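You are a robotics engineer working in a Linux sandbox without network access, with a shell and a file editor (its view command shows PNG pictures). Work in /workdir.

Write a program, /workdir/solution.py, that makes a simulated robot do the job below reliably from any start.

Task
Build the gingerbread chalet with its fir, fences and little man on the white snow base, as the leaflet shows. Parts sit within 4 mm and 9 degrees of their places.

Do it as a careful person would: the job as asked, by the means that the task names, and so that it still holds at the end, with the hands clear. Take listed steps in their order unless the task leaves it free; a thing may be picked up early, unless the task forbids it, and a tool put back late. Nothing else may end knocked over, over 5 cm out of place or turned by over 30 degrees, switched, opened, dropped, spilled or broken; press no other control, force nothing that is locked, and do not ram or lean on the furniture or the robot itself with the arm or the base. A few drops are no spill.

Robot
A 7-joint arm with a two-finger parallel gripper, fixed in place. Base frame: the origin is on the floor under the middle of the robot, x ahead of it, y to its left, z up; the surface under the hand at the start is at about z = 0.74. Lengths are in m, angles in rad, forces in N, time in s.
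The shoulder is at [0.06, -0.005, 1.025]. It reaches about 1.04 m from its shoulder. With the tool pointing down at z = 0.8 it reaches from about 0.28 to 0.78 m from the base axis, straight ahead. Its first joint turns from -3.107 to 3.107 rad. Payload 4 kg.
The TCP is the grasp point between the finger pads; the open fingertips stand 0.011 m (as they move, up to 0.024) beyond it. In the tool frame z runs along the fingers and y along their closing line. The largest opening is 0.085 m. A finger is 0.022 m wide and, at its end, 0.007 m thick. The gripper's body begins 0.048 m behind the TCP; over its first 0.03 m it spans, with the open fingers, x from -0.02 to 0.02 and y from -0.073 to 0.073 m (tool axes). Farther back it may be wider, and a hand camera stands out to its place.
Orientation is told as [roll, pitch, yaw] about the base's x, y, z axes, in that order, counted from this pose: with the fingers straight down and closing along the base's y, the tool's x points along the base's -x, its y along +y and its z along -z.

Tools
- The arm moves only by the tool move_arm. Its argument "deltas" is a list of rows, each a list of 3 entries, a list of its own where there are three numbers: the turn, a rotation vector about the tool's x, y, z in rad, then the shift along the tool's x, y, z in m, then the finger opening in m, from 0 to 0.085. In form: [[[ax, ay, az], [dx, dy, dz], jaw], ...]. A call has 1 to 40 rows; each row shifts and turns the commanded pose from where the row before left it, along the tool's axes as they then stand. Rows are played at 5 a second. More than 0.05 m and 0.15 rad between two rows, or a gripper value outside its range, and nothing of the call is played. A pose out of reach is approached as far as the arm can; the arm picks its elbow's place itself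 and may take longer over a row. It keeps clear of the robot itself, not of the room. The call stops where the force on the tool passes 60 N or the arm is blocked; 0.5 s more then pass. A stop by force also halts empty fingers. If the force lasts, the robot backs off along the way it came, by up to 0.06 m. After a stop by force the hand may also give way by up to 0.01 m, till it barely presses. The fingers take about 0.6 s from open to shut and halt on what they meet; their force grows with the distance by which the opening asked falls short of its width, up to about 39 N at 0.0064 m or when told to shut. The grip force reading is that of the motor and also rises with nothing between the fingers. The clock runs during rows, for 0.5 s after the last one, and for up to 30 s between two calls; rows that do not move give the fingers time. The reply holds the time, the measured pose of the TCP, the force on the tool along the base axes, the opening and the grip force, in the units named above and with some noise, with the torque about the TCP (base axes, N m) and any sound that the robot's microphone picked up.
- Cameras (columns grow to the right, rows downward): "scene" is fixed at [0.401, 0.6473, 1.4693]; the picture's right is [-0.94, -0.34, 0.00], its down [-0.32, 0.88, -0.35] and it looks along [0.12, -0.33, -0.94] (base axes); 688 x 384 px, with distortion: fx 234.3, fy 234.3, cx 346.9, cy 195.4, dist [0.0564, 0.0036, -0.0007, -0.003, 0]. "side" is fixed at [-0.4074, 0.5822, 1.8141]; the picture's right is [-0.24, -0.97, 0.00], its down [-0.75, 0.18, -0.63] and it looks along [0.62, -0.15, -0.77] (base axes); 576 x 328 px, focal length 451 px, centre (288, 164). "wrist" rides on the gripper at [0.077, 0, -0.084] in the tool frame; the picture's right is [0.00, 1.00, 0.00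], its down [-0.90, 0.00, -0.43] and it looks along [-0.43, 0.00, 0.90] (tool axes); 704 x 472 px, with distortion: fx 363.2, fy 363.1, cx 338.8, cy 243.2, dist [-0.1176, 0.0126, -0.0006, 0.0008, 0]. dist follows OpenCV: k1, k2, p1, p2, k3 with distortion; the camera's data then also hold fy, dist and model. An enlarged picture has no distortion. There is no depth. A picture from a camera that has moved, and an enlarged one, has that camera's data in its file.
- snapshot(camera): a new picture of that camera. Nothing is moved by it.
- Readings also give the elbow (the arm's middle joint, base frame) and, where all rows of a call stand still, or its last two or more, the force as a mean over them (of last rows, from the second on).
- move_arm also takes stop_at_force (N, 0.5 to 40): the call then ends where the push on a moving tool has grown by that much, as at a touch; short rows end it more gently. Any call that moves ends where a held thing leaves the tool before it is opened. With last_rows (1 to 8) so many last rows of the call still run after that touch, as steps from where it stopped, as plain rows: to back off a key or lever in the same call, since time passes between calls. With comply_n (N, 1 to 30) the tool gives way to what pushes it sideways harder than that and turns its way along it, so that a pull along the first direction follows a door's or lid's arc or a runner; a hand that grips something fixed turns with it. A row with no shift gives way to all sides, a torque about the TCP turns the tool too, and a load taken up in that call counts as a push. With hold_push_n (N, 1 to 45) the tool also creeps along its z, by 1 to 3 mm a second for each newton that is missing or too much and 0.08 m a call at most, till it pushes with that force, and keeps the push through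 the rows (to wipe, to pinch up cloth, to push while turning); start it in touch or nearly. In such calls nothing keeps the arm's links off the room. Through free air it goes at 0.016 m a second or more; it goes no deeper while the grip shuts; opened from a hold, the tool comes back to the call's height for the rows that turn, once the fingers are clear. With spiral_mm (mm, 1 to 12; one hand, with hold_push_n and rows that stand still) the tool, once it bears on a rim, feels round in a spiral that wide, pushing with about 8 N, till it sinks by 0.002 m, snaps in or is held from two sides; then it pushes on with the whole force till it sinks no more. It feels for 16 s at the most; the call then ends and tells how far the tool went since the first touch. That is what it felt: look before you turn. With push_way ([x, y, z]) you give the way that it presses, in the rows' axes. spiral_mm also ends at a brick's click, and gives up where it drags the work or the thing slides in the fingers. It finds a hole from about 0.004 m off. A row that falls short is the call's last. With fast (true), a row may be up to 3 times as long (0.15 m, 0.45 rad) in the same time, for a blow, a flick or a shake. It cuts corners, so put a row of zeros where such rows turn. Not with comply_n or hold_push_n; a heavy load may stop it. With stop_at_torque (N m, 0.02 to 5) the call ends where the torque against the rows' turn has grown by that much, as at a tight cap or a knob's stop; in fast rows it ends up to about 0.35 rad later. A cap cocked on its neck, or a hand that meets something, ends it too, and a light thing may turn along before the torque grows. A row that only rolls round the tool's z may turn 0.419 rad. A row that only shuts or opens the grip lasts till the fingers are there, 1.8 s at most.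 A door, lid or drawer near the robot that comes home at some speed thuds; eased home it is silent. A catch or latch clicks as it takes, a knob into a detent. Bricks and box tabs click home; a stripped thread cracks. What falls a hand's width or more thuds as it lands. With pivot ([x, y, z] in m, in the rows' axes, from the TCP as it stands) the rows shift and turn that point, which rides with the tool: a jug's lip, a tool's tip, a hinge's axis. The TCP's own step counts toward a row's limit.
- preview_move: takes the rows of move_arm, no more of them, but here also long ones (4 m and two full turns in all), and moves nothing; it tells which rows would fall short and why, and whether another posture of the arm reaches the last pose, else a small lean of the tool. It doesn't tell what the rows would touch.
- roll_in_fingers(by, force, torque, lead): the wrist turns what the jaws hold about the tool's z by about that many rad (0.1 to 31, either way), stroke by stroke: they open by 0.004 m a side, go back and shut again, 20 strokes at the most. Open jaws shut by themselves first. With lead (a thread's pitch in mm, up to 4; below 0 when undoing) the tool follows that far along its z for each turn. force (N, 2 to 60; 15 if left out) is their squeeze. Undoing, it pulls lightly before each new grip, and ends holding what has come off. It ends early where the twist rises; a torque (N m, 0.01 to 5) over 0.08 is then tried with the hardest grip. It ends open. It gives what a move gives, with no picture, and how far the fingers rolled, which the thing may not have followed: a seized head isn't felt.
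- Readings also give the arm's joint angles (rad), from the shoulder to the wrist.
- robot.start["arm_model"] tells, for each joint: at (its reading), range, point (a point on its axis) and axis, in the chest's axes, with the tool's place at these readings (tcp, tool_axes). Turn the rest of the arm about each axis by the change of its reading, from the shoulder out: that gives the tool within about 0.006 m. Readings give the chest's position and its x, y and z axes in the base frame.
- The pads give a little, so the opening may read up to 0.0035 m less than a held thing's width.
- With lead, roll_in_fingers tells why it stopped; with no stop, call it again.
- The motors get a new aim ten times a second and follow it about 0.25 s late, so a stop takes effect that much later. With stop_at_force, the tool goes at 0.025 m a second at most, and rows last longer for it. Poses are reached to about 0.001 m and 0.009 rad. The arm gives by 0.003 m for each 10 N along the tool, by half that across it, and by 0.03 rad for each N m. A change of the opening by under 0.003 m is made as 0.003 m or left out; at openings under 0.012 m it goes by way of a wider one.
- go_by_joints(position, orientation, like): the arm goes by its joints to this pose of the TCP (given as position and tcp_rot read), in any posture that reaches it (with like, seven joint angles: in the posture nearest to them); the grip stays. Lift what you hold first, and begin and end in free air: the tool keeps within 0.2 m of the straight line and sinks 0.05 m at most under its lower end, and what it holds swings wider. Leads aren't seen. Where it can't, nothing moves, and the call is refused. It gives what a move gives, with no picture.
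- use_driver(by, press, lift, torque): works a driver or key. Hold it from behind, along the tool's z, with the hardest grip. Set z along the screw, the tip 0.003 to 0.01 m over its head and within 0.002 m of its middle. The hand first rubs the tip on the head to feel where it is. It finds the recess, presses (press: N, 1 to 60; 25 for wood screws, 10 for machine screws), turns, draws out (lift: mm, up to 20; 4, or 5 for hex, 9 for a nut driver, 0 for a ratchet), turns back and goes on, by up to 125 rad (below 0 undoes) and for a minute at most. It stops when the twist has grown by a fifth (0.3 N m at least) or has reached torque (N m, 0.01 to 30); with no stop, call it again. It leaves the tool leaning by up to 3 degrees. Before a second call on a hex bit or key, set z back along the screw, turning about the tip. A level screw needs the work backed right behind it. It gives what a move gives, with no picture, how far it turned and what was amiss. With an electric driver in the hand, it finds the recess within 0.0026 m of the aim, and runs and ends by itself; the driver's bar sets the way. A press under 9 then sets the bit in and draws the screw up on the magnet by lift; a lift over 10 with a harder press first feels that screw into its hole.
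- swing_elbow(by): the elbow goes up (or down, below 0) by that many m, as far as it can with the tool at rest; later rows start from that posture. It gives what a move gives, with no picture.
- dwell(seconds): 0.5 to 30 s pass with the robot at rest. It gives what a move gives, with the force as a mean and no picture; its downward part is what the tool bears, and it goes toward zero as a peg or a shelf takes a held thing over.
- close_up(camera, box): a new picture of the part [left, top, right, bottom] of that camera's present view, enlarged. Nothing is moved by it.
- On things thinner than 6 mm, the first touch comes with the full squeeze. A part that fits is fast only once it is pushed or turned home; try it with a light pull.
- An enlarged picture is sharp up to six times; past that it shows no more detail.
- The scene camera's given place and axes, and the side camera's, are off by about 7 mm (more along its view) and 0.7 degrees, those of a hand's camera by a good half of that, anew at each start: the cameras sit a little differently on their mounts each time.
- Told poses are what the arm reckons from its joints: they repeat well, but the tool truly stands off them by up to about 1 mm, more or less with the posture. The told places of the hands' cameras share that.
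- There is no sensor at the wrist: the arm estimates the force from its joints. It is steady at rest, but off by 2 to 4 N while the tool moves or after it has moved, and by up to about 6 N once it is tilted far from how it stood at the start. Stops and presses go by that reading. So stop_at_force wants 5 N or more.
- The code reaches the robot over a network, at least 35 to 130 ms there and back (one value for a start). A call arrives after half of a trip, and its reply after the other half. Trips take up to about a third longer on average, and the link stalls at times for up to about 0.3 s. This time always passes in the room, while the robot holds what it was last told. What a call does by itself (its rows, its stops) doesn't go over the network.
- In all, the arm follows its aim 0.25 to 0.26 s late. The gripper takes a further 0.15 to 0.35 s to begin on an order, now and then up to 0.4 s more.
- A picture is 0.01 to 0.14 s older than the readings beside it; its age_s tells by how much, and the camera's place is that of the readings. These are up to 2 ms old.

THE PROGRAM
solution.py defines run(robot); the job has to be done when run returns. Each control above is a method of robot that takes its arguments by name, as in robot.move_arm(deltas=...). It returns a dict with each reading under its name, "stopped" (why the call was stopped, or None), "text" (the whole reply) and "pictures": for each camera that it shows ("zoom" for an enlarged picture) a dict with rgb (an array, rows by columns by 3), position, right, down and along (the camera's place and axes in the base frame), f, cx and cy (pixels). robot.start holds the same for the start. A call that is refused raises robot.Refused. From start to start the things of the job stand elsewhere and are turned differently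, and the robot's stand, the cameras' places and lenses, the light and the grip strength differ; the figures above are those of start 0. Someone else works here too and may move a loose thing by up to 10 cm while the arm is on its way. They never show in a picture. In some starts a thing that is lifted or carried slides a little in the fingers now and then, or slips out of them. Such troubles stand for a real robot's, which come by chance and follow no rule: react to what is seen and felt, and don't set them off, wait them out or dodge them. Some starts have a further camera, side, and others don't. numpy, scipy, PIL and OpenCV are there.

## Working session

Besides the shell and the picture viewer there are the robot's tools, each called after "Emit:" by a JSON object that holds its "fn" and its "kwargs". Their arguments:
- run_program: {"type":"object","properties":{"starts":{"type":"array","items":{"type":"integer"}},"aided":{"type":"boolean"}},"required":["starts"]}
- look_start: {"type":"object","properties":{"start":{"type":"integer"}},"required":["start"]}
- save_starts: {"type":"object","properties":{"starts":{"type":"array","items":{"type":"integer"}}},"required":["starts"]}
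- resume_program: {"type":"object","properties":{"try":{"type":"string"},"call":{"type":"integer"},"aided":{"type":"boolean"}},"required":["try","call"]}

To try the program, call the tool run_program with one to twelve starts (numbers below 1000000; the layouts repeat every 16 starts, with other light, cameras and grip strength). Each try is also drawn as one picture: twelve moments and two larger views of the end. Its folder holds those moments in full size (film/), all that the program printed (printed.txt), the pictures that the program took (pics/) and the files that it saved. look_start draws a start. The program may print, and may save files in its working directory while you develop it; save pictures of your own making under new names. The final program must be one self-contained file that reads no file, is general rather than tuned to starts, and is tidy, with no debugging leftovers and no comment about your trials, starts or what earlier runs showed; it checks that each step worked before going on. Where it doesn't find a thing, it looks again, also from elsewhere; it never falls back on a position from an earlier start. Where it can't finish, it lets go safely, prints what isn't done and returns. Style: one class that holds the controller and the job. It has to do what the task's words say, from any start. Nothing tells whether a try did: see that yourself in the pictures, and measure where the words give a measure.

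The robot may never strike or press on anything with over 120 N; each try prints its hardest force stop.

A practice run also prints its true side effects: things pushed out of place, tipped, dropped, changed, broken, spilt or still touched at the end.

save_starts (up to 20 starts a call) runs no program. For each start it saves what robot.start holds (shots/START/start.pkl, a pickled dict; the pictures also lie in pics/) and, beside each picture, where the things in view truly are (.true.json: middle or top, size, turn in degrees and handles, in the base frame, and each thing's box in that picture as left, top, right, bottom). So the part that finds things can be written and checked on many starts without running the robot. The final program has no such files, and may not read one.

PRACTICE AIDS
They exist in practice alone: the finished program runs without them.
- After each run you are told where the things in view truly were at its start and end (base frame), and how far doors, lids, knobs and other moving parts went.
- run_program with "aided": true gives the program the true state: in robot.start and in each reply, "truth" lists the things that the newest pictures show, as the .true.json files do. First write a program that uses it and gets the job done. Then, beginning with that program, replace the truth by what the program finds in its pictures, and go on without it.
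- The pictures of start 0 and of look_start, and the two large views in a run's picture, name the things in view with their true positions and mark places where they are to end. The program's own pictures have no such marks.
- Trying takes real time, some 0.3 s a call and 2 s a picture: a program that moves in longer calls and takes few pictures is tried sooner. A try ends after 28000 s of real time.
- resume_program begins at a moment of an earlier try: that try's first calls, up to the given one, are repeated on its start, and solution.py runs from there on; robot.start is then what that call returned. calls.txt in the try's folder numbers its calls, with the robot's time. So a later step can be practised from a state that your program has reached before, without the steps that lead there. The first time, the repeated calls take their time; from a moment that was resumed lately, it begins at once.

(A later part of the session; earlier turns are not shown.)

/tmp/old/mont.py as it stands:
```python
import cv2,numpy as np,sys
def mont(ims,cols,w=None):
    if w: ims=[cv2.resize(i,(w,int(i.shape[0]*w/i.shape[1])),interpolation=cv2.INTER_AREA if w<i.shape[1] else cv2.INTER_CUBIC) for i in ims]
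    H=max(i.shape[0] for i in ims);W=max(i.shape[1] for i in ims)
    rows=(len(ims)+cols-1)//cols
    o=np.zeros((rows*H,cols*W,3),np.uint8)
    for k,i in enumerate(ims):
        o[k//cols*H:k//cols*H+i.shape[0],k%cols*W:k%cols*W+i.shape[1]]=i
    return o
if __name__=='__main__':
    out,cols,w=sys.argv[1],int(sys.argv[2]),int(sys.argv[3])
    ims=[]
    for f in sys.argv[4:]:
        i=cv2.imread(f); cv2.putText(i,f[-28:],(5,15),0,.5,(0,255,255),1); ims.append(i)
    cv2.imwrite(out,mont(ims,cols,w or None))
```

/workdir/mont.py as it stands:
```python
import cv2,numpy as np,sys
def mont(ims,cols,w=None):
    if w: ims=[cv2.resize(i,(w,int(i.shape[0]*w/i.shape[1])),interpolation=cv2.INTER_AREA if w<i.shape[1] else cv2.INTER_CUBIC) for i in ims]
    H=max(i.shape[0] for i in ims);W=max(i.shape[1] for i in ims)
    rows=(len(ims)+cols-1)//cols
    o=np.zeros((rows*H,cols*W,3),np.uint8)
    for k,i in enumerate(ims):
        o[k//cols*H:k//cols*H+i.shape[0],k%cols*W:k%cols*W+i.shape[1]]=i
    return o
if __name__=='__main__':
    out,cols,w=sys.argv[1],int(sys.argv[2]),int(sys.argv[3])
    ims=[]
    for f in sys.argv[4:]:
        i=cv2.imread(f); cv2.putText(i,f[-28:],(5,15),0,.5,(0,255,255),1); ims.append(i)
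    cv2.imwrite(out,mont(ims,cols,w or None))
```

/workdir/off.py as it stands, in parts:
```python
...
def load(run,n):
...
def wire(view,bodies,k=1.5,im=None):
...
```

Emit:
{"fn": "run_program", "kwargs": {"starts": [24,25,26,27,28,29,30,31,32,33,34,35]}}

```text
start 24: the program ran to its end; ended at 1040 s after 675 calls; force stops 0; side effects: none; picture: runs/033_start24/film.png
truly, at the start (base frame, m): snow base middle [0.442, 0.343, 0.765], turned -45.0 degrees; gingerbread gable middle [0.322, 0.506, 0.805], turned -45.0 degrees; gingerbread wall middle [0.244, 0.428, 0.781], turned -45.0 degrees; gingerbread roof middle [0.223, 0.576, 0.791], turned -45.0 degrees; white chocolate fence middle [0.619, 0.095, 0.772], turned -45.0 degrees; gingerbread gable middle [0.361, 0.544, 0.805], turned -45.0 degrees; gingerbread wall middle [0.283, 0.467, 0.781], turned -45.0 degrees; gingerbread roof middle [0.265, 0.619, 0.791], turned -45.0 degrees; white chocolate fence middle [0.658, 0.134, 0.772], turned -45.0 degrees; candy stick middle [0.173, 0.527, 0.766], turned -116.0 degrees; chocolate door middle [0.697, 0.173, 0.779], turned -45.0 degrees; fir half with a split top middle [0.594, 0.233, 0.79], turned -45.0 degrees; fir half with a split foot middle [0.633, 0.272, 0.799], turned -45.0 degrees; gingerbread man middle [0.534, 0.173, 0.787], turned -45.0 degrees; chalet board middle [0.435, 0.336, 0.752], turned -45.0 degrees
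truly, at the end (base frame, m): snow base middle [0.442, 0.343, 0.765], turned -45.0 degrees; gingerbread gable middle [0.47, 0.413, 0.819], turned 135.0 degrees; gingerbread wall middle [0.47, 0.357, 0.795], turned -135.0 degrees; gingerbread roof middle [0.464, 0.363, 0.847], turned 45.0 degrees; white chocolate fence middle [0.338, 0.349, 0.786], turned -45.0 degrees; gingerbread gable middle [0.414, 0.357, 0.819], turned 135.0 degrees; gingerbread wall middle [0.413, 0.414, 0.795], turned -135.0 degrees; gingerbread roof middle [0.419, 0.407, 0.847], turned -135.0 degrees; white chocolate fence middle [0.405, 0.281, 0.786], turned -45.0 degrees; candy stick middle [0.442, 0.385, 0.88], turned 135.0 degrees; chocolate door middle [0.404, 0.348, 0.793], turned -45.0 degrees; fir half with a split top middle [0.522, 0.312, 0.804], turned -45.0 degrees; fir half with a split foot middle [0.522, 0.313, 0.813], turned 45.0 degrees; gingerbread man middle [0.462, 0.252, 0.801], turned -45.0 degrees; chalet board middle [0.435, 0.336, 0.752], turned -45.0 degrees; chalet leaflet middle [0.668, 0.546, 0.873], turned -31.0 degrees
The chalet is built.

start 25: the program ran to its end; ended at 996 s after 638 calls; force stops 0; side effects: none; picture: runs/033_start25/film.png
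truly, at the start (base frame, m): snow base middle [0.592, 0.358, 0.765], turned -43.0 degrees; gingerbread gable middle [0.449, 0.514, 0.805], turned -45.0 degrees; gingerbread wall middle [0.371, 0.437, 0.781], turned -45.0 degrees; gingerbread roof middle [0.35, 0.585, 0.791], turned -45.0 degrees; white chocolate fence middle [0.745, 0.104, 0.772], turned -45.0 degrees; gingerbread gable middle [0.488, 0.553, 0.805], turned -45.0 degrees; gingerbread wall middle [0.41, 0.476, 0.781], turned -45.0 degrees; gingerbread roof middle [0.393, 0.628, 0.791], turned -45.0 degrees; white chocolate fence middle [0.784, 0.143, 0.772], turned -45.0 degrees; candy stick middle [0.301, 0.536, 0.766], turned -127.0 degrees; chocolate door middle [0.823, 0.182, 0.779], turned -45.0 degrees; fir half with a split top middle [0.721, 0.242, 0.79], turned -45.0 degrees; fir half with a split foot middle [0.76, 0.281, 0.799], turned -45.0 degrees; gingerbread man middle [0.661, 0.182, 0.787], turned -45.0 degrees; chalet board middle [0.562, 0.345, 0.752], turned -45.0 degrees
truly, at the end (base frame, m): snow base middle [0.592, 0.358, 0.765], turned -43.0 degrees; gingerbread gable middle [0.564, 0.371, 0.819], turned 138.0 degrees; gingerbread wall middle [0.621, 0.374, 0.795], turned -132.0 degrees; gingerbread roof middle [0.568, 0.422, 0.847], turned -132.0 degrees; white chocolate fence middle [0.488, 0.359, 0.786], turned -43.0 degrees; gingerbread gable middle [0.618, 0.43, 0.819], turned 138.0 degrees; gingerbread wall middle [0.562, 0.428, 0.795], turned -132.0 degrees; gingerbread roof middle [0.614, 0.38, 0.847], turned 48.0 degrees; white chocolate fence middle [0.559, 0.294, 0.786], turned -43.0 degrees; candy stick middle [0.591, 0.4, 0.88], turned 46.0 degrees;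 chocolate door middle [0.555, 0.361, 0.793], turned -43.0 degrees; fir half with a split top middle [0.674, 0.331, 0.804], turned -43.0 degrees; fir half with a split foot middle [0.674, 0.331, 0.813], turned 47.0 degrees; gingerbread man middle [0.616, 0.268, 0.801], turned -43.0 degrees; chalet board middle [0.562, 0.345, 0.752], turned -45.0 degrees; chalet leaflet middle [0.742, 0.617, 0.873], turned -29.0 degrees
The chalet is built.

start 26: the program ran to its end; ended at 1265 s after 860 calls; force stops 0; side effects: none; picture: runs/033_start26/film.png
truly, at the start (base frame, m): snow base middle [0.412, 0.464, 0.765], turned 61.0 degrees; gingerbread gable middle [0.293, 0.6, 0.805], turned -44.0 degrees; gingerbread wall middle [0.216, 0.522, 0.781], turned -44.0 degrees; gingerbread roof middle [0.194, 0.67, 0.791], turned -44.0 degrees; white chocolate fence middle [0.594, 0.193, 0.772], turned -44.0 degrees; gingerbread gable middle [0.332, 0.64, 0.805], turned -44.0 degrees; gingerbread wall middle [0.255, 0.561, 0.781], turned -44.0 degrees; gingerbread roof middle [0.236, 0.713, 0.791], turned -44.0 degrees; white chocolate fence middle [0.633, 0.232, 0.772], turned -44.0 degrees; candy stick middle [0.145, 0.62, 0.766], turned -119.0 degrees; chocolate door middle [0.671, 0.272, 0.779], turned -44.0 degrees; fir half with a split top middle [0.568, 0.331, 0.79], turned -44.0 degrees; fir half with a split foot middle [0.607, 0.37, 0.799], turned -44.0 degrees; gingerbread man middle [0.508, 0.27, 0.787], turned -44.0 degrees; chalet board middle [0.408, 0.432, 0.752], turned -44.0 degrees
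truly, at the end (base frame, m): snow base middle [0.412, 0.464, 0.765], turned 61.0 degrees; gingerbread gable middle [0.336, 0.472, 0.819], turned -119.0 degrees; gingerbread wall middle [0.39, 0.487, 0.795], turned 152.0 degrees; gingerbread roof middle [0.387, 0.48, 0.847], turned 151.0 degrees; white chocolate fence middle [0.436, 0.363, 0.786], turned 61.0 degrees; gingerbread gable middle [0.407, 0.433, 0.819], turned -119.0 degrees; gingerbread wall middle [0.351, 0.417, 0.795], turned 152.0 degrees; gingerbread roof middle [0.356, 0.425, 0.847], turned -29.0 degrees; white chocolate fence middle [0.482, 0.446, 0.786], turned 61.0 degrees; candy stick middle [0.371, 0.453, 0.88], turned -56.0 degrees; chocolate door middle [0.418, 0.426, 0.793], turned 62.0 degrees; fir half with a split top middle [0.418, 0.549, 0.804], turned 62.0 degrees; fir half with a split foot middle [0.418, 0.55, 0.813], turned -28.0 degrees; gingerbread man middle [0.493, 0.51, 0.801], turned 62.0 degrees; chalet leaflet middle [0.679, 0.581, 0.873], turned -40.0 degrees; chalet board middle [0.408, 0.432, 0.752], turned -44.0 degrees
The chalet is built.

start 27: the program ran to its end; ended at 965 s after 639 calls; force stops 0; side effects: none; picture: runs/033_start27/film.png
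truly, at the start (base frame, m): snow base middle [0.471, 0.306, 0.765], turned -44.0 degrees; gingerbread gable middle [0.347, 0.465, 0.805], turned -44.0 degrees; gingerbread wall middle [0.271, 0.386, 0.781], turned -44.0 degrees; gingerbread roof middle [0.246, 0.533, 0.791], turned -44.0 degrees; white chocolate fence middle [0.654, 0.063, 0.772], turned -44.0 degrees; gingerbread gable middle [0.385, 0.505, 0.805], turned -44.0 degrees; gingerbread wall middle [0.309, 0.425, 0.781], turned -44.0 degrees; gingerbread roof middle [0.287, 0.577, 0.791], turned -44.0 degrees; white chocolate fence middle [0.692, 0.102, 0.772], turned -44.0 degrees; candy stick middle [0.198, 0.483, 0.766], turned -114.0 degrees; chocolate door middle [0.73, 0.142, 0.779], turned -44.0 degrees; fir half with a split top middle [0.626, 0.2, 0.79], turned -44.0 degrees; fir half with a split foot middle [0.663, 0.24, 0.799], turned -44.0 degrees; gingerbread man middle [0.567, 0.138, 0.787], turned -44.0 degrees; chalet board middle [0.464, 0.298, 0.752], turned -44.0 degrees
truly, at the end (base frame, m): snow base middle [0.471, 0.306, 0.765], turned -44.0 degrees; gingerbread gable middle [0.497, 0.377, 0.819], turned 137.0 degrees; gingerbread wall middle [0.499, 0.321, 0.795], turned -134.0 degrees; gingerbread roof middle [0.448, 0.37, 0.847], turned -133.0 degrees; white chocolate fence middle [0.366, 0.309, 0.786], turned -43.0 degrees; gingerbread gable middle [0.443, 0.319, 0.819], turned 137.0 degrees; gingerbread wall middle [0.441, 0.376, 0.795], turned -134.0 degrees; gingerbread roof middle [0.493, 0.327, 0.847], turned 47.0 degrees; white chocolate fence middle [0.435, 0.242, 0.786], turned -44.0 degrees; candy stick middle [0.47, 0.348, 0.88], turned 137.0 degrees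; chocolate door middle [0.433, 0.309, 0.793], turned -43.0 degrees; fir half with a split top middle [0.551, 0.277, 0.804], turned -43.0 degrees; fir half with a split foot middle [0.552, 0.277, 0.813], turned 47.0 degrees; gingerbread man middle [0.493, 0.215, 0.801], turned -43.0 degrees; chalet board middle [0.464, 0.298, 0.752], turned -44.0 degrees
The chalet is built.

start 28: the program ran to its end; ended at 1218 s after 794 calls; force stops 0; side effects: none; picture: runs/033_start28/film.png
truly, at the start (base frame, m): snow base middle [0.535, 0.27, 0.765], turned 43.0 degrees; gingerbread gable middle [0.406, 0.483, 0.805], turned -46.0 degrees; gingerbread wall middle [0.327, 0.407, 0.781], turned -46.0 degrees; gingerbread roof middle [0.308, 0.556, 0.791], turned -46.0 degrees; white chocolate fence middle [0.695, 0.068, 0.772], turned -46.0 degrees; gingerbread gable middle [0.446, 0.522, 0.805], turned -46.0 degrees; gingerbread wall middle [0.366, 0.445, 0.781], turned -46.0 degrees; gingerbread roof middle [0.352, 0.597, 0.791], turned -46.0 degrees; white chocolate fence middle [0.735, 0.106, 0.772], turned -46.0 degrees; candy stick middle [0.258, 0.507, 0.766], turned -60.0 degrees; chocolate door middle [0.775, 0.144, 0.779], turned -46.0 degrees; fir half with a split top middle [0.673, 0.206, 0.79], turned -46.0 degrees; fir half with a split foot middle [0.713, 0.244, 0.799], turned -46.0 degrees; gingerbread man middle [0.612, 0.147, 0.787], turned -46.0 degrees
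truly, at the end (base frame, m): snow base middle [0.535, 0.27, 0.765], turned 43.0 degrees; gingerbread gable middle [0.465, 0.302, 0.819], turned -137.0 degrees; gingerbread wall middle [0.522, 0.299, 0.795], turned 133.0 degrees; gingerbread roof middle [0.516, 0.293, 0.847], turned 133.0 degrees; white chocolate fence middle [0.526, 0.166, 0.786], turned 43.0 degrees; gingerbread gable middle [0.52, 0.242, 0.819], turned -137.0 degrees; gingerbread wall middle [0.463, 0.244, 0.795], turned 133.0 degrees; gingerbread roof middle [0.47, 0.251, 0.847], turned -47.0 degrees; white chocolate fence middle [0.596, 0.231, 0.786], turned 43.0 degrees; candy stick middle [0.493, 0.272, 0.88], turned -137.0 degrees; chocolate door middle [0.529, 0.233, 0.793], turned 43.0 degrees; fir half with a split top middle [0.568, 0.349, 0.804], turned 43.0 degrees; fir half with a split foot middle [0.568, 0.35, 0.813], turned -47.0 degrees; gingerbread man middle [0.626, 0.287, 0.801], turned 43.0 degrees; chalet board middle [0.516, 0.312, 0.752], turned -46.0 degrees; chalet leaflet middle [0.76, 0.481, 0.873], turned -47.0 degrees
The chalet is built.

start 29: the program ran to its end; ended at 1035 s after 644 calls; force stops 0; side effects: none; picture: runs/033_start29/film.png
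truly, at the start (base frame, m): snow base middle [0.497, 0.328, 0.765], turned -148.0 degrees; gingerbread gable middle [0.398, 0.498, 0.805], turned -45.0 degrees; gingerbread wall middle [0.32, 0.42, 0.781], turned -45.0 degrees; gingerbread roof middle [0.299, 0.569, 0.791], turned -45.0 degrees; white chocolate fence middle [0.695, 0.088, 0.772], turned -45.0 degrees; gingerbread gable middle [0.437, 0.537, 0.805], turned -45.0 degrees; gingerbread wall middle [0.359, 0.459, 0.781], turned -45.0 degrees; gingerbread roof middle [0.341, 0.611, 0.791], turned -45.0 degrees; white chocolate fence middle [0.734, 0.127, 0.772], turned -45.0 degrees; candy stick middle [0.249, 0.519, 0.766], turned -65.0 degrees; chocolate door middle [0.773, 0.166, 0.779], turned -45.0 degrees; fir half with a split top middle [0.67, 0.226, 0.79], turned -45.0 degrees; fir half with a split foot middle [0.709, 0.265, 0.799], turned -45.0 degrees; gingerbread man middle [0.61, 0.166, 0.787], turned -45.0 degrees; chalet board middle [0.511, 0.328, 0.752], turned -45.0 degrees; chalet leaflet middle [0.725, 0.564, 0.873], turned -35.0 degrees
truly, at the end (base frame, m): snow base middle [0.497, 0.328, 0.765], turned -148.0 degrees; gingerbread gable middle [0.56, 0.284, 0.819], turned -148.0 degrees; gingerbread wall middle [0.504, 0.297, 0.795], turned -58.0 degrees; gingerbread roof middle [0.566, 0.334, 0.847], turned 122.0 degrees; white chocolate fence middle [0.526, 0.429, 0.786], turned -148.0 degrees; gingerbread gable middle [0.517, 0.353, 0.819], turned -149.0 degrees; gingerbread wall middle [0.573, 0.339, 0.795], turned -58.0 degrees; gingerbread roof middle [0.511, 0.303, 0.847], turned -58.0 degrees; white chocolate fence middle [0.445, 0.379, 0.786], turned -148.0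 degrees; candy stick middle [0.538, 0.318, 0.88], turned 123.0 degrees; chocolate door middle [0.511, 0.364, 0.793], turned -148.0 degrees; fir half with a split top middle [0.449, 0.257, 0.804], turned 32.0 degrees; fir half with a split foot middle [0.449, 0.257, 0.813], turned 122.0 degrees; gingerbread man middle [0.405, 0.33, 0.801], turned -148.0 degrees; chalet board middle [0.511, 0.328, 0.752], turned -45.0 degrees; chalet leaflet middle [0.725, 0.564, 0.873], turned -35.0 degrees
The chalet is built.

start 30: the program ran to its end; ended at 961 s after 597 calls; force stops 0; side effects: none; picture: runs/033_start30/film.png
truly, at the start (base frame, m): snow base middle [0.496, -0.139, 0.765], turned -89.0 degrees; gingerbread gable middle [0.521, 0.062, 0.805], turned -89.0 degrees; gingerbread wall middle [0.411, 0.059, 0.781], turned -89.0 degrees; gingerbread roof middle [0.498, 0.182, 0.791], turned -89.0 degrees; white chocolate fence middle [0.453, -0.44, 0.772], turned -89.0 degrees; gingerbread gable middle [0.576, 0.063, 0.805], turned -89.0 degrees; gingerbread wall middle [0.466, 0.061, 0.781], turned -89.0 degrees; gingerbread roof middle [0.558, 0.183, 0.791], turned -89.0 degrees; white chocolate fence middle [0.508, -0.438, 0.772], turned -89.0 degrees; candy stick middle [0.428, 0.18, 0.766], turned -159.0 degrees; chocolate door middle [0.563, -0.437, 0.779], turned -89.0 degrees; fir half with a split top middle [0.53, -0.323, 0.79], turned -89.0 degrees; fir half with a split foot middle [0.585, -0.321, 0.799], turned -89.0 degrees; gingerbread man middle [0.446, -0.325, 0.787], turned -89.0 degrees
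truly, at the end (base frame, m): snow base middle [0.496, -0.139, 0.765], turned -89.0 degrees; gingerbread gable middle [0.565, -0.107, 0.819], turned 91.0 degrees; gingerbread wall middle [0.527, -0.147, 0.795], turned -179.0 degrees; gingerbread roof middle [0.526, -0.076, 0.847], turned -179.0 degrees; white chocolate fence middle [0.424, -0.062, 0.786], turned -89.0 degrees; gingerbread gable middle [0.485, -0.109, 0.819], turned 91.0 degrees; gingerbread wall middle [0.524, -0.067, 0.795], turned -179.0 degrees; gingerbread roof middle [0.526, -0.139, 0.847], turned 1.0 degrees; white chocolate fence middle [0.426, -0.158, 0.786], turned -89.0 degrees; candy stick middle [0.525, -0.108, 0.88], turned 91.0 degrees; chocolate door middle [0.472, -0.109, 0.793], turned -89.0 degrees; fir half with a split top middle [0.533, -0.216, 0.804], turned -88.0 degrees; fir half with a split foot middle [0.533, -0.216, 0.813], turned 2.0 degrees; gingerbread man middle [0.447, -0.218, 0.801], turned -89.0 degrees; chalet board middle [0.486, -0.139, 0.752], turned -89.0 degrees
The chalet is built.

start 31: the program ran to its end; ended at 1093 s after 703 calls; force stops 0; side effects: none; picture: runs/033_start31/film.png
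truly, at the start (base frame, m): snow base middle [0.442, 0.484, 0.765], turned -45.0 degrees; gingerbread gable middle [0.322, 0.647, 0.805], turned -45.0 degrees; gingerbread wall middle [0.244, 0.569, 0.781], turned -45.0 degrees; gingerbread roof middle [0.223, 0.718, 0.791], turned -45.0 degrees; white chocolate fence middle [0.619, 0.237, 0.772], turned -45.0 degrees; gingerbread gable middle [0.361, 0.686, 0.805], turned -45.0 degrees; gingerbread wall middle [0.283, 0.608, 0.781], turned -45.0 degrees; gingerbread roof middle [0.265, 0.76, 0.791], turned -45.0 degrees; white chocolate fence middle [0.658, 0.276, 0.772], turned -45.0 degrees; candy stick middle [0.173, 0.668, 0.766], turned -116.0 degrees; chocolate door middle [0.697, 0.315, 0.779], turned -45.0 degrees; fir half with a split top middle [0.594, 0.375, 0.79], turned -45.0 degrees; fir half with a split foot middle [0.633, 0.414, 0.799], turned -45.0 degrees; gingerbread man middle [0.534, 0.315, 0.787], turned -45.0 degrees; chalet board middle [0.435, 0.477, 0.752], turned -45.0 degrees
truly, at the end (base frame, m): snow base middle [0.442, 0.484, 0.765], turned -45.0 degrees; gingerbread gable middle [0.414, 0.499, 0.819], turned -45.0 degrees; gingerbread wall middle [0.471, 0.499, 0.795], turned -135.0 degrees; gingerbread roof middle [0.42, 0.549, 0.847], turned -135.0 degrees; white chocolate fence middle [0.337, 0.49, 0.786], turned -45.0 degrees; gingerbread gable middle [0.471, 0.555, 0.819], turned -45.0 degrees; gingerbread wall middle [0.414, 0.556, 0.795], turned -135.0 degrees; gingerbread roof middle [0.464, 0.504, 0.847], turned 45.0 degrees; white chocolate fence middle [0.405, 0.423, 0.786], turned -45.0 degrees; candy stick middle [0.442, 0.527, 0.88], turned -46.0 degrees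; chocolate door middle [0.404, 0.489, 0.793], turned -45.0 degrees; fir half with a split top middle [0.522, 0.454, 0.804], turned -45.0 degrees; fir half with a split foot middle [0.521, 0.454, 0.813], turned 45.0 degrees; gingerbread man middle [0.462, 0.394, 0.801], turned -45.0 degrees; chalet board middle [0.435, 0.477, 0.752], turned -45.0 degrees; chalet leaflet middle [0.699, 0.639, 0.873], turned -45.0 degrees
The chalet is built.

start 32: the program ran to its end; ended at 1080 s after 702 calls; force stops 0; side effects: none; picture: runs/033_start32/film.png
truly, at the start (base frame, m): snow base middle [0.442, 0.343, 0.765], turned -45.0 degrees; gingerbread gable middle [0.322, 0.506, 0.805], turned -45.0 degrees; gingerbread wall middle [0.244, 0.428, 0.781], turned -45.0 degrees; gingerbread roof middle [0.223, 0.576, 0.791], turned -45.0 degrees; white chocolate fence middle [0.619, 0.095, 0.772], turned -45.0 degrees; gingerbread gable middle [0.361, 0.544, 0.805], turned -45.0 degrees; gingerbread wall middle [0.283, 0.467, 0.781], turned -45.0 degrees; gingerbread roof middle [0.265, 0.619, 0.791], turned -45.0 degrees; white chocolate fence middle [0.658, 0.134, 0.772], turned -45.0 degrees; candy stick middle [0.173, 0.527, 0.766], turned -116.0 degrees; chocolate door middle [0.697, 0.173, 0.779], turned -45.0 degrees; fir half with a split top middle [0.594, 0.233, 0.79], turned -45.0 degrees; fir half with a split foot middle [0.633, 0.272, 0.799], turned -45.0 degrees; gingerbread man middle [0.534, 0.173, 0.787], turned -45.0 degrees; chalet board middle [0.435, 0.336, 0.752], turned -45.0 degrees
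truly, at the end (base frame, m): snow base middle [0.442, 0.343, 0.765], turned -45.0 degrees; gingerbread gable middle [0.47, 0.414, 0.819], turned 135.0 degrees; gingerbread wall middle [0.471, 0.358, 0.795], turned -135.0 degrees; gingerbread roof middle [0.465, 0.364, 0.847], turned 45.0 degrees; white chocolate fence middle [0.337, 0.349, 0.786], turned -45.0 degrees; gingerbread gable middle [0.414, 0.357, 0.819], turned 135.0 degrees; gingerbread wall middle [0.414, 0.415, 0.795], turned -135.0 degrees; gingerbread roof middle [0.42, 0.408, 0.847], turned -135.0 degrees; white chocolate fence middle [0.405, 0.281, 0.786], turned -45.0 degrees; candy stick middle [0.442, 0.385, 0.88], turned 135.0 degrees; chocolate door middle [0.404, 0.348, 0.793], turned -45.0 degrees; fir half with a split top middle [0.522, 0.312, 0.804], turned -45.0 degrees; fir half with a split foot middle [0.522, 0.313, 0.813], turned 45.0 degrees; gingerbread man middle [0.462, 0.252, 0.801], turned -45.0 degrees; chalet board middle [0.435, 0.336, 0.752], turned -45.0 degrees; chalet leaflet middle [0.624, 0.587, 0.873], turned -51.0 degrees
The chalet is built.

start 33: the program ran to its end; ended at 1168 s after 752 calls; force stops 0; side effects: chalet fir high broken; picture: runs/033_start33/film.png
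truly, at the start (base frame, m): snow base middle [0.582, 0.332, 0.765], turned -44.0 degrees; gingerbread gable middle [0.46, 0.494, 0.805], turned -44.0 degrees; gingerbread wall middle [0.383, 0.415, 0.781], turned -44.0 degrees; gingerbread roof middle [0.361, 0.563, 0.791], turned -44.0 degrees; white chocolate fence middle [0.761, 0.086, 0.772], turned -44.0 degrees; gingerbread gable middle [0.499, 0.533, 0.805], turned -44.0 degrees; gingerbread wall middle [0.422, 0.454, 0.781], turned -44.0 degrees; gingerbread roof middle [0.403, 0.606, 0.791], turned -44.0 degrees; white chocolate fence middle [0.8, 0.126, 0.772], turned -44.0 degrees; candy stick middle [0.312, 0.513, 0.766], turned -115.0 degrees; chocolate door middle [0.838, 0.165, 0.779], turned -44.0 degrees; fir half with a split top middle [0.735, 0.224, 0.79], turned -44.0 degrees; fir half with a split foot middle [0.774, 0.263, 0.799], turned -44.0 degrees; gingerbread man middle [0.676, 0.163, 0.787], turned -44.0 degrees; chalet board middle [0.575, 0.325, 0.752], turned -44.0 degrees
truly, at the end (base frame, m): snow base middle [0.582, 0.332, 0.765], turned -44.0 degrees; gingerbread gable middle [0.61, 0.403, 0.819], turned 135.0 degrees; gingerbread wall middle [0.61, 0.347, 0.795], turned -134.0 degrees; gingerbread roof middle [0.56, 0.397, 0.847], turned -135.0 degrees; white chocolate fence middle [0.478, 0.337, 0.786], turned -45.0 degrees; gingerbread gable middle [0.553, 0.346, 0.819], turned 135.0 degrees; gingerbread wall middle [0.553, 0.403, 0.795], turned -134.0 degrees; gingerbread roof middle [0.605, 0.353, 0.847], turned 45.0 degrees; white chocolate fence middle [0.546, 0.27, 0.786], turned -44.0 degrees; candy stick middle [0.582, 0.375, 0.88], turned -133.0 degrees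; chocolate door middle [0.545, 0.336, 0.793], turned -44.0 degrees; fir half with a split top middle [0.665, 0.305, 0.804], turned -44.0 degrees; fir half with a split foot middle [11.285, 22.09, -59.953], turned 43.0 degrees; gingerbread man middle [0.602, 0.242, 0.801], turned -44.0 degrees; chalet board middle [0.575, 0.325, 0.752], turned -44.0 degrees; chalet leaflet middle [0.803, 0.539, 0.873], turned -49.0 degrees
Not in place: upper_fir

start 34: the program ran to its end; ended at 1024 s after 658 calls; force stops 0; side effects: none; picture: runs/033_start34/film.png
truly, at the start (base frame, m): snow base middle [0.484, -0.096, 0.765], turned 171.0 degrees; gingerbread gable middle [0.535, 0.08, 0.805], turned -90.0 degrees; gingerbread wall middle [0.425, 0.08, 0.781], turned -90.0 degrees; gingerbread roof middle [0.515, 0.2, 0.791], turned -90.0 degrees; white chocolate fence middle [0.455, -0.42, 0.772], turned -90.0 degrees; gingerbread gable middle [0.59, 0.08, 0.805], turned -90.0 degrees; gingerbread wall middle [0.48, 0.08, 0.781], turned -90.0 degrees; gingerbread roof middle [0.575, 0.2, 0.791], turned -90.0 degrees; white chocolate fence middle [0.51, -0.42, 0.772], turned -90.0 degrees; candy stick middle [0.445, 0.2, 0.766], turned -102.0 degrees; chocolate door middle [0.565, -0.42, 0.779], turned -90.0 degrees; fir half with a split top middle [0.535, -0.305, 0.79], turned -90.0 degrees; fir half with a split foot middle [0.59, -0.305, 0.799], turned -90.0 degrees; gingerbread man middle [0.45, -0.305, 0.787], turned -90.0 degrees; chalet board middle [0.495, -0.12, 0.752], turned -90.0 degrees; chalet leaflet middle [0.797, -0.04, 0.873], turned -92.0 degrees
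truly, at the end (base frame, m): snow base middle [0.484, -0.096, 0.765], turned 171.0 degrees; gingerbread gable middle [0.502, -0.17, 0.819], turned 171.0 degrees; gingerbread wall middle [0.469, -0.124, 0.795], turned 81.0 degrees; gingerbread roof middle [0.539, -0.136, 0.847], turned 81.0 degrees; white chocolate fence middle [0.572, -0.039, 0.786], turned 171.0 degrees; gingerbread gable middle [0.515, -0.091, 0.819], turned 171.0 degrees; gingerbread wall middle [0.548, -0.137, 0.795], turned 81.0 degrees; gingerbread roof middle [0.478, -0.126, 0.847], turned -99.0 degrees; white chocolate fence middle [0.477, -0.024, 0.786], turned 171.0 degrees; candy stick middle [0.509, -0.13, 0.88], turned -9.0 degrees; chocolate door middle [0.517, -0.078, 0.793], turned 171.0 degrees; fir half with a split top middle [0.401, -0.118, 0.804], turned -9.0 degrees; fir half with a split foot middle [0.401, -0.118, 0.813], turned -99.0 degrees; gingerbread man middle [0.415, -0.035, 0.801], turned 171.0 degrees; chalet board middle [0.495, -0.12, 0.752], turned -90.0 degrees; chalet leaflet middle [0.797, -0.04, 0.873], turned -92.0 degrees
The chalet is built.

start 35: the program ran to its end; ended at 1101 s after 702 calls; force stops 0; side effects: none; picture: runs/033_start35/film.png
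truly, at the start (base frame, m): snow base middle [0.537, 0.368, 0.765], turned -129.0 degrees; gingerbread gable middle [0.407, 0.563, 0.805], turned -46.0 degrees; gingerbread wall middle [0.328, 0.486, 0.781], turned -46.0 degrees; gingerbread roof middle [0.31, 0.635, 0.791], turned -46.0 degrees; white chocolate fence middle [0.697, 0.147, 0.772], turned -46.0 degrees; gingerbread gable middle [0.447, 0.601, 0.805], turned -46.0 degrees; gingerbread wall middle [0.368, 0.524, 0.781], turned -46.0 degrees; gingerbread roof middle [0.353, 0.677, 0.791], turned -46.0 degrees; white chocolate fence middle [0.736, 0.185, 0.772], turned -46.0 degrees; candy stick middle [0.259, 0.586, 0.766], turned -116.0 degrees; chocolate door middle [0.776, 0.223, 0.779], turned -46.0 degrees; fir half with a split top middle [0.675, 0.285, 0.79], turned -46.0 degrees; fir half with a split foot middle [0.714, 0.323, 0.799], turned -46.0 degrees; gingerbread man middle [0.613, 0.226, 0.787], turned -46.0 degrees; chalet board middle [0.517, 0.391, 0.752], turned -46.0 degrees
truly, at the end (base frame, m): snow base middle [0.537, 0.368, 0.765], turned -129.0 degrees; gingerbread gable middle [0.61, 0.348, 0.819], turned -128.0 degrees; gingerbread wall middle [0.555, 0.341, 0.795], turned 142.0 degrees; gingerbread roof middle [0.599, 0.396, 0.847], turned 142.0 degrees; white chocolate fence middle [0.531, 0.473, 0.786], turned -129.0 degrees; gingerbread gable middle [0.548, 0.397, 0.819], turned 52.0 degrees; gingerbread wall middle [0.605, 0.404, 0.795], turned 142.0 degrees; gingerbread roof middle [0.561, 0.347, 0.847], turned -38.0 degrees; white chocolate fence middle [0.471, 0.398, 0.786], turned -129.0 degrees; candy stick middle [0.579, 0.372, 0.88], turned 52.0 degrees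; chocolate door middle [0.537, 0.405, 0.793], turned -128.0 degrees; fir half with a split top middle [0.515, 0.285, 0.804], turned 51.0 degrees; fir half with a split foot middle [0.515, 0.285, 0.813], turned 141.0 degrees; gingerbread man middle [0.449, 0.338, 0.801], turned -128.0 degrees; chalet board middle [0.517, 0.391, 0.752], turned -46.0 degrees; chalet leaflet middle [0.714, 0.64, 0.873], turned -55.0 degrees
The chalet is built.
```

```bash
cd /workdir; cp solution.py sol_033.py; n=$(grep -n "PICK c.* upper_fir" runs/033_start33/log.txt | head -1 | cut -d: -f1); sed -n "$n,$((n+62))p" runs/033_start33/log.txt | cut -c1-260
```

```text
  779 PICK c507 upper_fir [-25 70 0] [0.34 -0.94 0.00] [-0.94 -0.34 0.00] cost 0.97 True real 1359
  793 fit191 L[94] upper_fir 0.88/100 [-0.43 0.04 0.20][-4 1 -0]
  793   filled 1.00
  796  settle 0 [0.7 -0.3 -0.3] [-3 0 4] F [-1.1 0.5 0.7]
  804  grasp True 7.9/5.5 7.9/5.4 7.9/4.6 7.9/4.9
  806 PICK -> True
  806 PUT c523 upper_fir True
  817 fit192 L[95] upper_fir* 0.88/56 [0.00 0.00 -0.02][-2 1 -0]
  817 fit193 L[95] upper_fir* 0.77/56 [-0.27 -0.08 0.00][-0 0 -2]
  817  watch [-0.27 -0.08 -0.02][-2 1 -2] F [-0.3 0.0 -0.8] 7.9/5.4
  817 fit194 L[95] base 1.00/139 [-0.41 0.03 0.05][0 0 -2]
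  820 fit195 L[96] upper_fir* 0.96/54 [0.00 -0.00 0.04][-0 -0 -0]
  820 fit196 L[96] upper_fir* 0.85/54 [-0.16 -0.18 0.00][-0 -0 -3]
  820  watch [-0.16 -0.18 0.04][-0 -0 -3] F [-1.6 -0.4 0.2] 7.9/4.7
  820 fit197 L[96] base 1.00/117 [0.05 -0.04 0.06][0 -0 0]
  821 fit198 L[97] upper_fir* 0.94/46 [-0.00 -0.00 0.06][-1 0 0]
  821 fit199 L[97] upper_fir* 0.88/46 [0.01 0.10 0.00][-0 0 0]
  821  watch [0.01 0.10 0.06][-1 0 0] F [-2.8 0.0 -1.8] 7.9/4.3
  821 fit200 L[97] base 0.99/111 [0.01 -0.39 0.04][0 -0 0]
  821  THREAD c531 76
  825  settle 1 [-0.4 -0.1 0.2] [0 2 0] F [-0.8 1.2 -1.7]
  831 fit201 L[98] upper_fir* 0.96/49 [0.00 0.00 -0.10][3 -1 -0]
  831 fit202 L[98] upper_fir* 0.93/49 [0.01 -0.09 -0.00][0 -0 0]
  831  watch [0.01 -0.09 -0.11][3 -1 0] F [-0.8 -0.2 -1.3] 7.9/4.4
  831  went_in True [0.20 72.72 2.95][1 1 5]
  831  THREAD -> True
  831  THREAD c535 70
  832  settle 0 [-0.1 -0.0 -0.2] [-2 -5 -1] F [-0.9 -0.2 -1.3]
  834 fit203 L[99] upper_fir* 1.00/47 [-0.00 -0.00 -0.02][0 -0 -0]
  834 fit204 L[99] upper_fir* 0.83/47 [-0.05 0.02 0.00][-0 0 -1]
  834  watch [-0.05 0.02 -0.02][0 -0 -1] F [-1.0 1.2 -1.0] 7.9/5.2
  834  went_in True [0.52 66.44 3.01][1 1 4]
  834  THREAD -> True
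  834  THREAD c538 32
  838 TEXT None | None ['heard: crash']
  841  settle 4 [-0.3 0.3 0.2] [0 2 -2] F [1.2 -1.1 -0.6]
  847  went_in False [0.56 28.49 -0.50][4 0 2]
  850  THREAD -> False
  853 PUT -> False
  870 fit205 L[100] upper_fir 0.01/166 [0.05 0.06 -0.05][-1 -0 -1]
  870   filled 0.03
  870 FIND c568 upper_fir False 0.00 [0.00 0.00 0.00][0 0 0]
  876 fit206 L[101] upper_fir 0.15/122 [2.08 -0.59 2.55][-26 7 29]
  876   filled 0.59
  876 FIND c573 upper_fir False 0.00 [0.00 0.00 0.00][0 0 0]
  913 fit207 L[104, 105] upper_fir 0.31/208 [1.28 -0.47 4.15][-95 60 -30]
  913   filled 0.85
  913 fit208 L[104, 105] upper_fir 0.23/168 [1.66 -4.18 -1.12][-29 -4 12]
  913   filled 0.67
  913 fit209 L[104, 105] upper_fir 0.24/164 [-0.06 -0.54 0.59][-19 -56 14]
  913   filled 0.79
  913 fit210 L[104, 105] upper_fir 0.18/189 [0.05 0.07 2.76][-42 -70 1]
  913   filled 0.67
  913 fit211 L[104, 105] upper_fir 0.17/110 [-1.02 0.05 -4.06][-32 -13 -27]
  913   filled 0.83
  913 fit212 L[104, 105] upper_fir 0.12/165 [-1.75 1.34 2.47][-45 12 -26]
  913   filled 0.51
  913 fit213 L[104, 105] upper_fir 0.17/168 [-5.21 -0.43 8.58][-105 -42 -83]
  913   filled 0.43
  913 fit214 L[104, 105] upper_fir 0.17/87 [-0.29 1.13 -1.91][30 39 -2]
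  913   filled 0.63
  913 fit215 L[104, 105] upper_fir 0.04/298 [0.81 0.24 1.32][-18 10 36]
  913   filled 0.00
```

```bash
cd /workdir && for r in runs/033_*; do echo "${r#runs/033_start}: picks $(grep -c 'PICK c' $r/log.txt) pickF $(grep -c 'PICK -> False' $r/log.txt) putF $(grep -c 'PUT -> False' $r/log.txt) findF $(grep -c 'FIND.*False' $r/log.txt) | $(awk '/PUT c/{k=$4} /went_in False/{printf "%s ",k}' $r/log.txt) | $(grep TEXT $r/log.txt | sed -E 's/.*(thud|left the tool|crack|click|blocked|force).*/\1/' | sort | uniq -c | tr -s ' \n' ' ')"; done
```

```text
24: picks 16 pickF 2 putF 0 findF 0 | man  | 
25: picks 15 pickF 0 putF 0 findF 0 | wall wall  | 
26: picks 16 pickF 1 putF 0 findF 0 |  |  1 left the tool 
27: picks 14 pickF 0 putF 0 findF 0 |  | 
28: picks 15 pickF 0 putF 2 findF 0 | gable gable upper_fir  | 
29: picks 15 pickF 1 putF 0 findF 0 |  | 
30: picks 14 pickF 0 putF 0 findF 0 | gable  | 
31: picks 16 pickF 0 putF 3 findF 0 | gable gable fence  | 
32: picks 15 pickF 1 putF 1 findF 0 | upper_fir upper_fir  | 
33: picks 15 pickF 0 putF 1 findF 2 | gable door upper_fir  |  1 838 TEXT None | None ['heard: crash'] 
34: picks 14 pickF 0 putF 1 findF 0 | wall  | 
35: picks 15 pickF 1 putF 0 findF 0 | upper_fir upper_fir upper_fir upper_fir  | 
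```

```bash
cd /workdir && sed -n 530,548p runs/033_start33/calls.txt | tr '\n' ';'; echo; python3 - <<'E'
import cv2,numpy as np
from off import *
ims=[]
for n in (199,202,204):
    c,b,views,d=load('033_start33',n); ims.append(cv2.resize(wire(views[0],[b,c.parts[8]],1),(640,480)))
ims.append(cv2.resize(cv2.imread('runs/033_start33/L100.png'),(640,480)))
cv2.imwrite('v/a.jpg',np.vstack([np.hstack(ims[:2]),np.hstack(ims[2:])]))
E
grep -h "FIND.*lower_fir" runs/033_*/log.txt | cut -c1-90; for s in 28 32 35; do echo == $s; awk '/PUT c.*upper_fir/{f=1} /BRING.*upper_fir/{f=0} f&&/THREAD c|went_in|watch|PUT|grasp/' runs/033_start$s/log.txt | awk '/watch/{w=$0; next} /went_in False/{print "   " w} {print}' | cut -c1-100 | grep -v "THREAD c" | head -30; done
```

```text
530 821.4 s move_arm;531 821.4 s close_up;532 824.5 s move_arm;533 825.2 s move_arm;534 831.2 s move_arm;535 831.2 s close_up;536 832.5 s move_arm;537 834.0 s move_arm;538 834.1 s close_up;539 837.9 s move_arm;540 838.7 s move_arm;541 839.4 s move_arm;542 840.2 s move_arm;543 841.0 s move_arm;544 844.5 s move_arm;545 845.3 s move_arm;546 846.0 s move_arm;547 846.8 s move_arm;548 847.8 s move_arm;
  787 FIND c507 lower_fir True 0.11 [0.27 -0.25 0.05][3 1 -1]
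  738 FIND c481 lower_fir True 0.14 [0.36 0.11 0.34][3 2 1]
  805 FIND c513 lower_fir True 0.42 [-0.35 0.33 -1.48][-4 -2 -4]
  716 FIND c472 lower_fir True 0.14 [0.37 0.07 -0.53][5 -1 -1]
  930 FIND c602 lower_fir True 0.26 [0.68 0.61 -0.13][-2 3 -3]
  757 FIND c467 lower_fir True 0.33 [-1.54 -0.07 -0.12][5 -2 -6]
  712 FIND c431 lower_fir True 0.32 [0.78 -0.00 0.51][7 -3 -7]
  781 FIND c488 lower_fir True 0.22 [0.42 0.22 0.74][0 -4 1]
  782 FIND c504 lower_fir True 0.07 [0.25 0.20 -0.28][3 4 3]
  779 FIND c507 lower_fir True 0.18 [0.11 0.58 0.39][1 6 2]
  769 FIND c493 lower_fir True 0.43 [-1.49 0.31 0.78][0 2 -0]
  769 FIND c498 lower_fir True 0.17 [-0.52 -0.63 0.09][-5 -1 -8]
== 28
  949 PUT c614 upper_fir True
  969  went_in True [-0.07 71.27 2.84][-2 -2 -5]
  975  went_in True [-0.88 66.25 3.61][0 -2 -4]
     985  watch [3.58 6.74 0.38][-3 -1 43] F [-0.2 0.4 0.9] 8.1/4.4
  985  went_in False [4.18 31.39 0.32][-5 -3 46]
  997  went_in True [-0.52 28.67 -0.72][11 -3 2]
 1004  went_in True [-0.00 8.52 -0.20][-0 -1 1]
 1005  went_in True [0.20 4.90 -0.45][-1 -2 1]
 1005 PUT -> True
== 32
  799 PUT c517 upper_fir True
  822  went_in True [0.11 72.11 2.74][1 -2 6]
  828  went_in True [-0.08 66.34 3.25][1 -2 5]
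  835  went_in True [0.18 28.69 0.40][1 -1 8]
     840  watch [1.04 1.42 -0.25][2 1 12] F [0.9 -0.4 1.6] 8.2/4.5
  840  went_in False [1.25 9.91 0.54][-2 -0 12]
  846  went_in True [1.59 8.41 0.23][0 -1 9]
     848  watch [-0.16 -1.48 0.18][-1 -0 -2] F [0.7 -0.2 3.2] 8.2/5.2
  848  went_in False [0.08 0.04 0.05][1 -1 -2]
  852 PUT -> False
  852 PUT c552 upper_fir True
  870  went_in True [0.14 71.90 3.37][1 -2 8]
  873  went_in True [-0.66 66.11 2.73][3 -1 -1]
  880  went_in True [-0.02 28.88 -0.26][9 1 8]
  886  went_in True [0.42 8.24 0.25][-2 -1 5]
  887  went_in True [0.79 0.69 0.25][-1 -1 6]
  887 PUT -> True
== 35
  793 PUT c511 upper_fir True
     817  watch [-4.24 0.57 0.41][-4 1 -48] F [-1.2 -0.9 2.6] 8.0/3.6
  817  went_in False [-3.43 74.43 3.55][-8 3 -44]
     832  watch [17.89 2.97 0.26][-2 1 208] F [-0.9 -0.6 3.4] 8.0/3.7
  832  went_in False [17.75 77.62 3.60][-3 -1 215]
     843  watch [3.33 0.38 0.28][-2 1 38] F [-0.5 -0.6 2.7] 8.0/3.7
  843  went_in False [3.48 73.86 4.11][-9 0 45]
  854  went_in True [2.37 73.62 4.88][-3 -1 46]
     859  watch [5.75 4.06 0.30][-2 1 65] F [-0.2 -0.4 5.2] 8.0/4.2
  859  went_in False [7.11 71.61 3.60][-4 -1 76]
  866  went_in True [2.07 66.82 3.33][-2 -2 26]
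  873  went_in True [0.59 28.99 -0.01][-1 4 1]
  881  went_in True [0.32 8.68 -0.91][6 -0 -1]
  882  went_in True [-0.34 3.28 -0.18][-5 1 -3]
  882 PUT -> True
```

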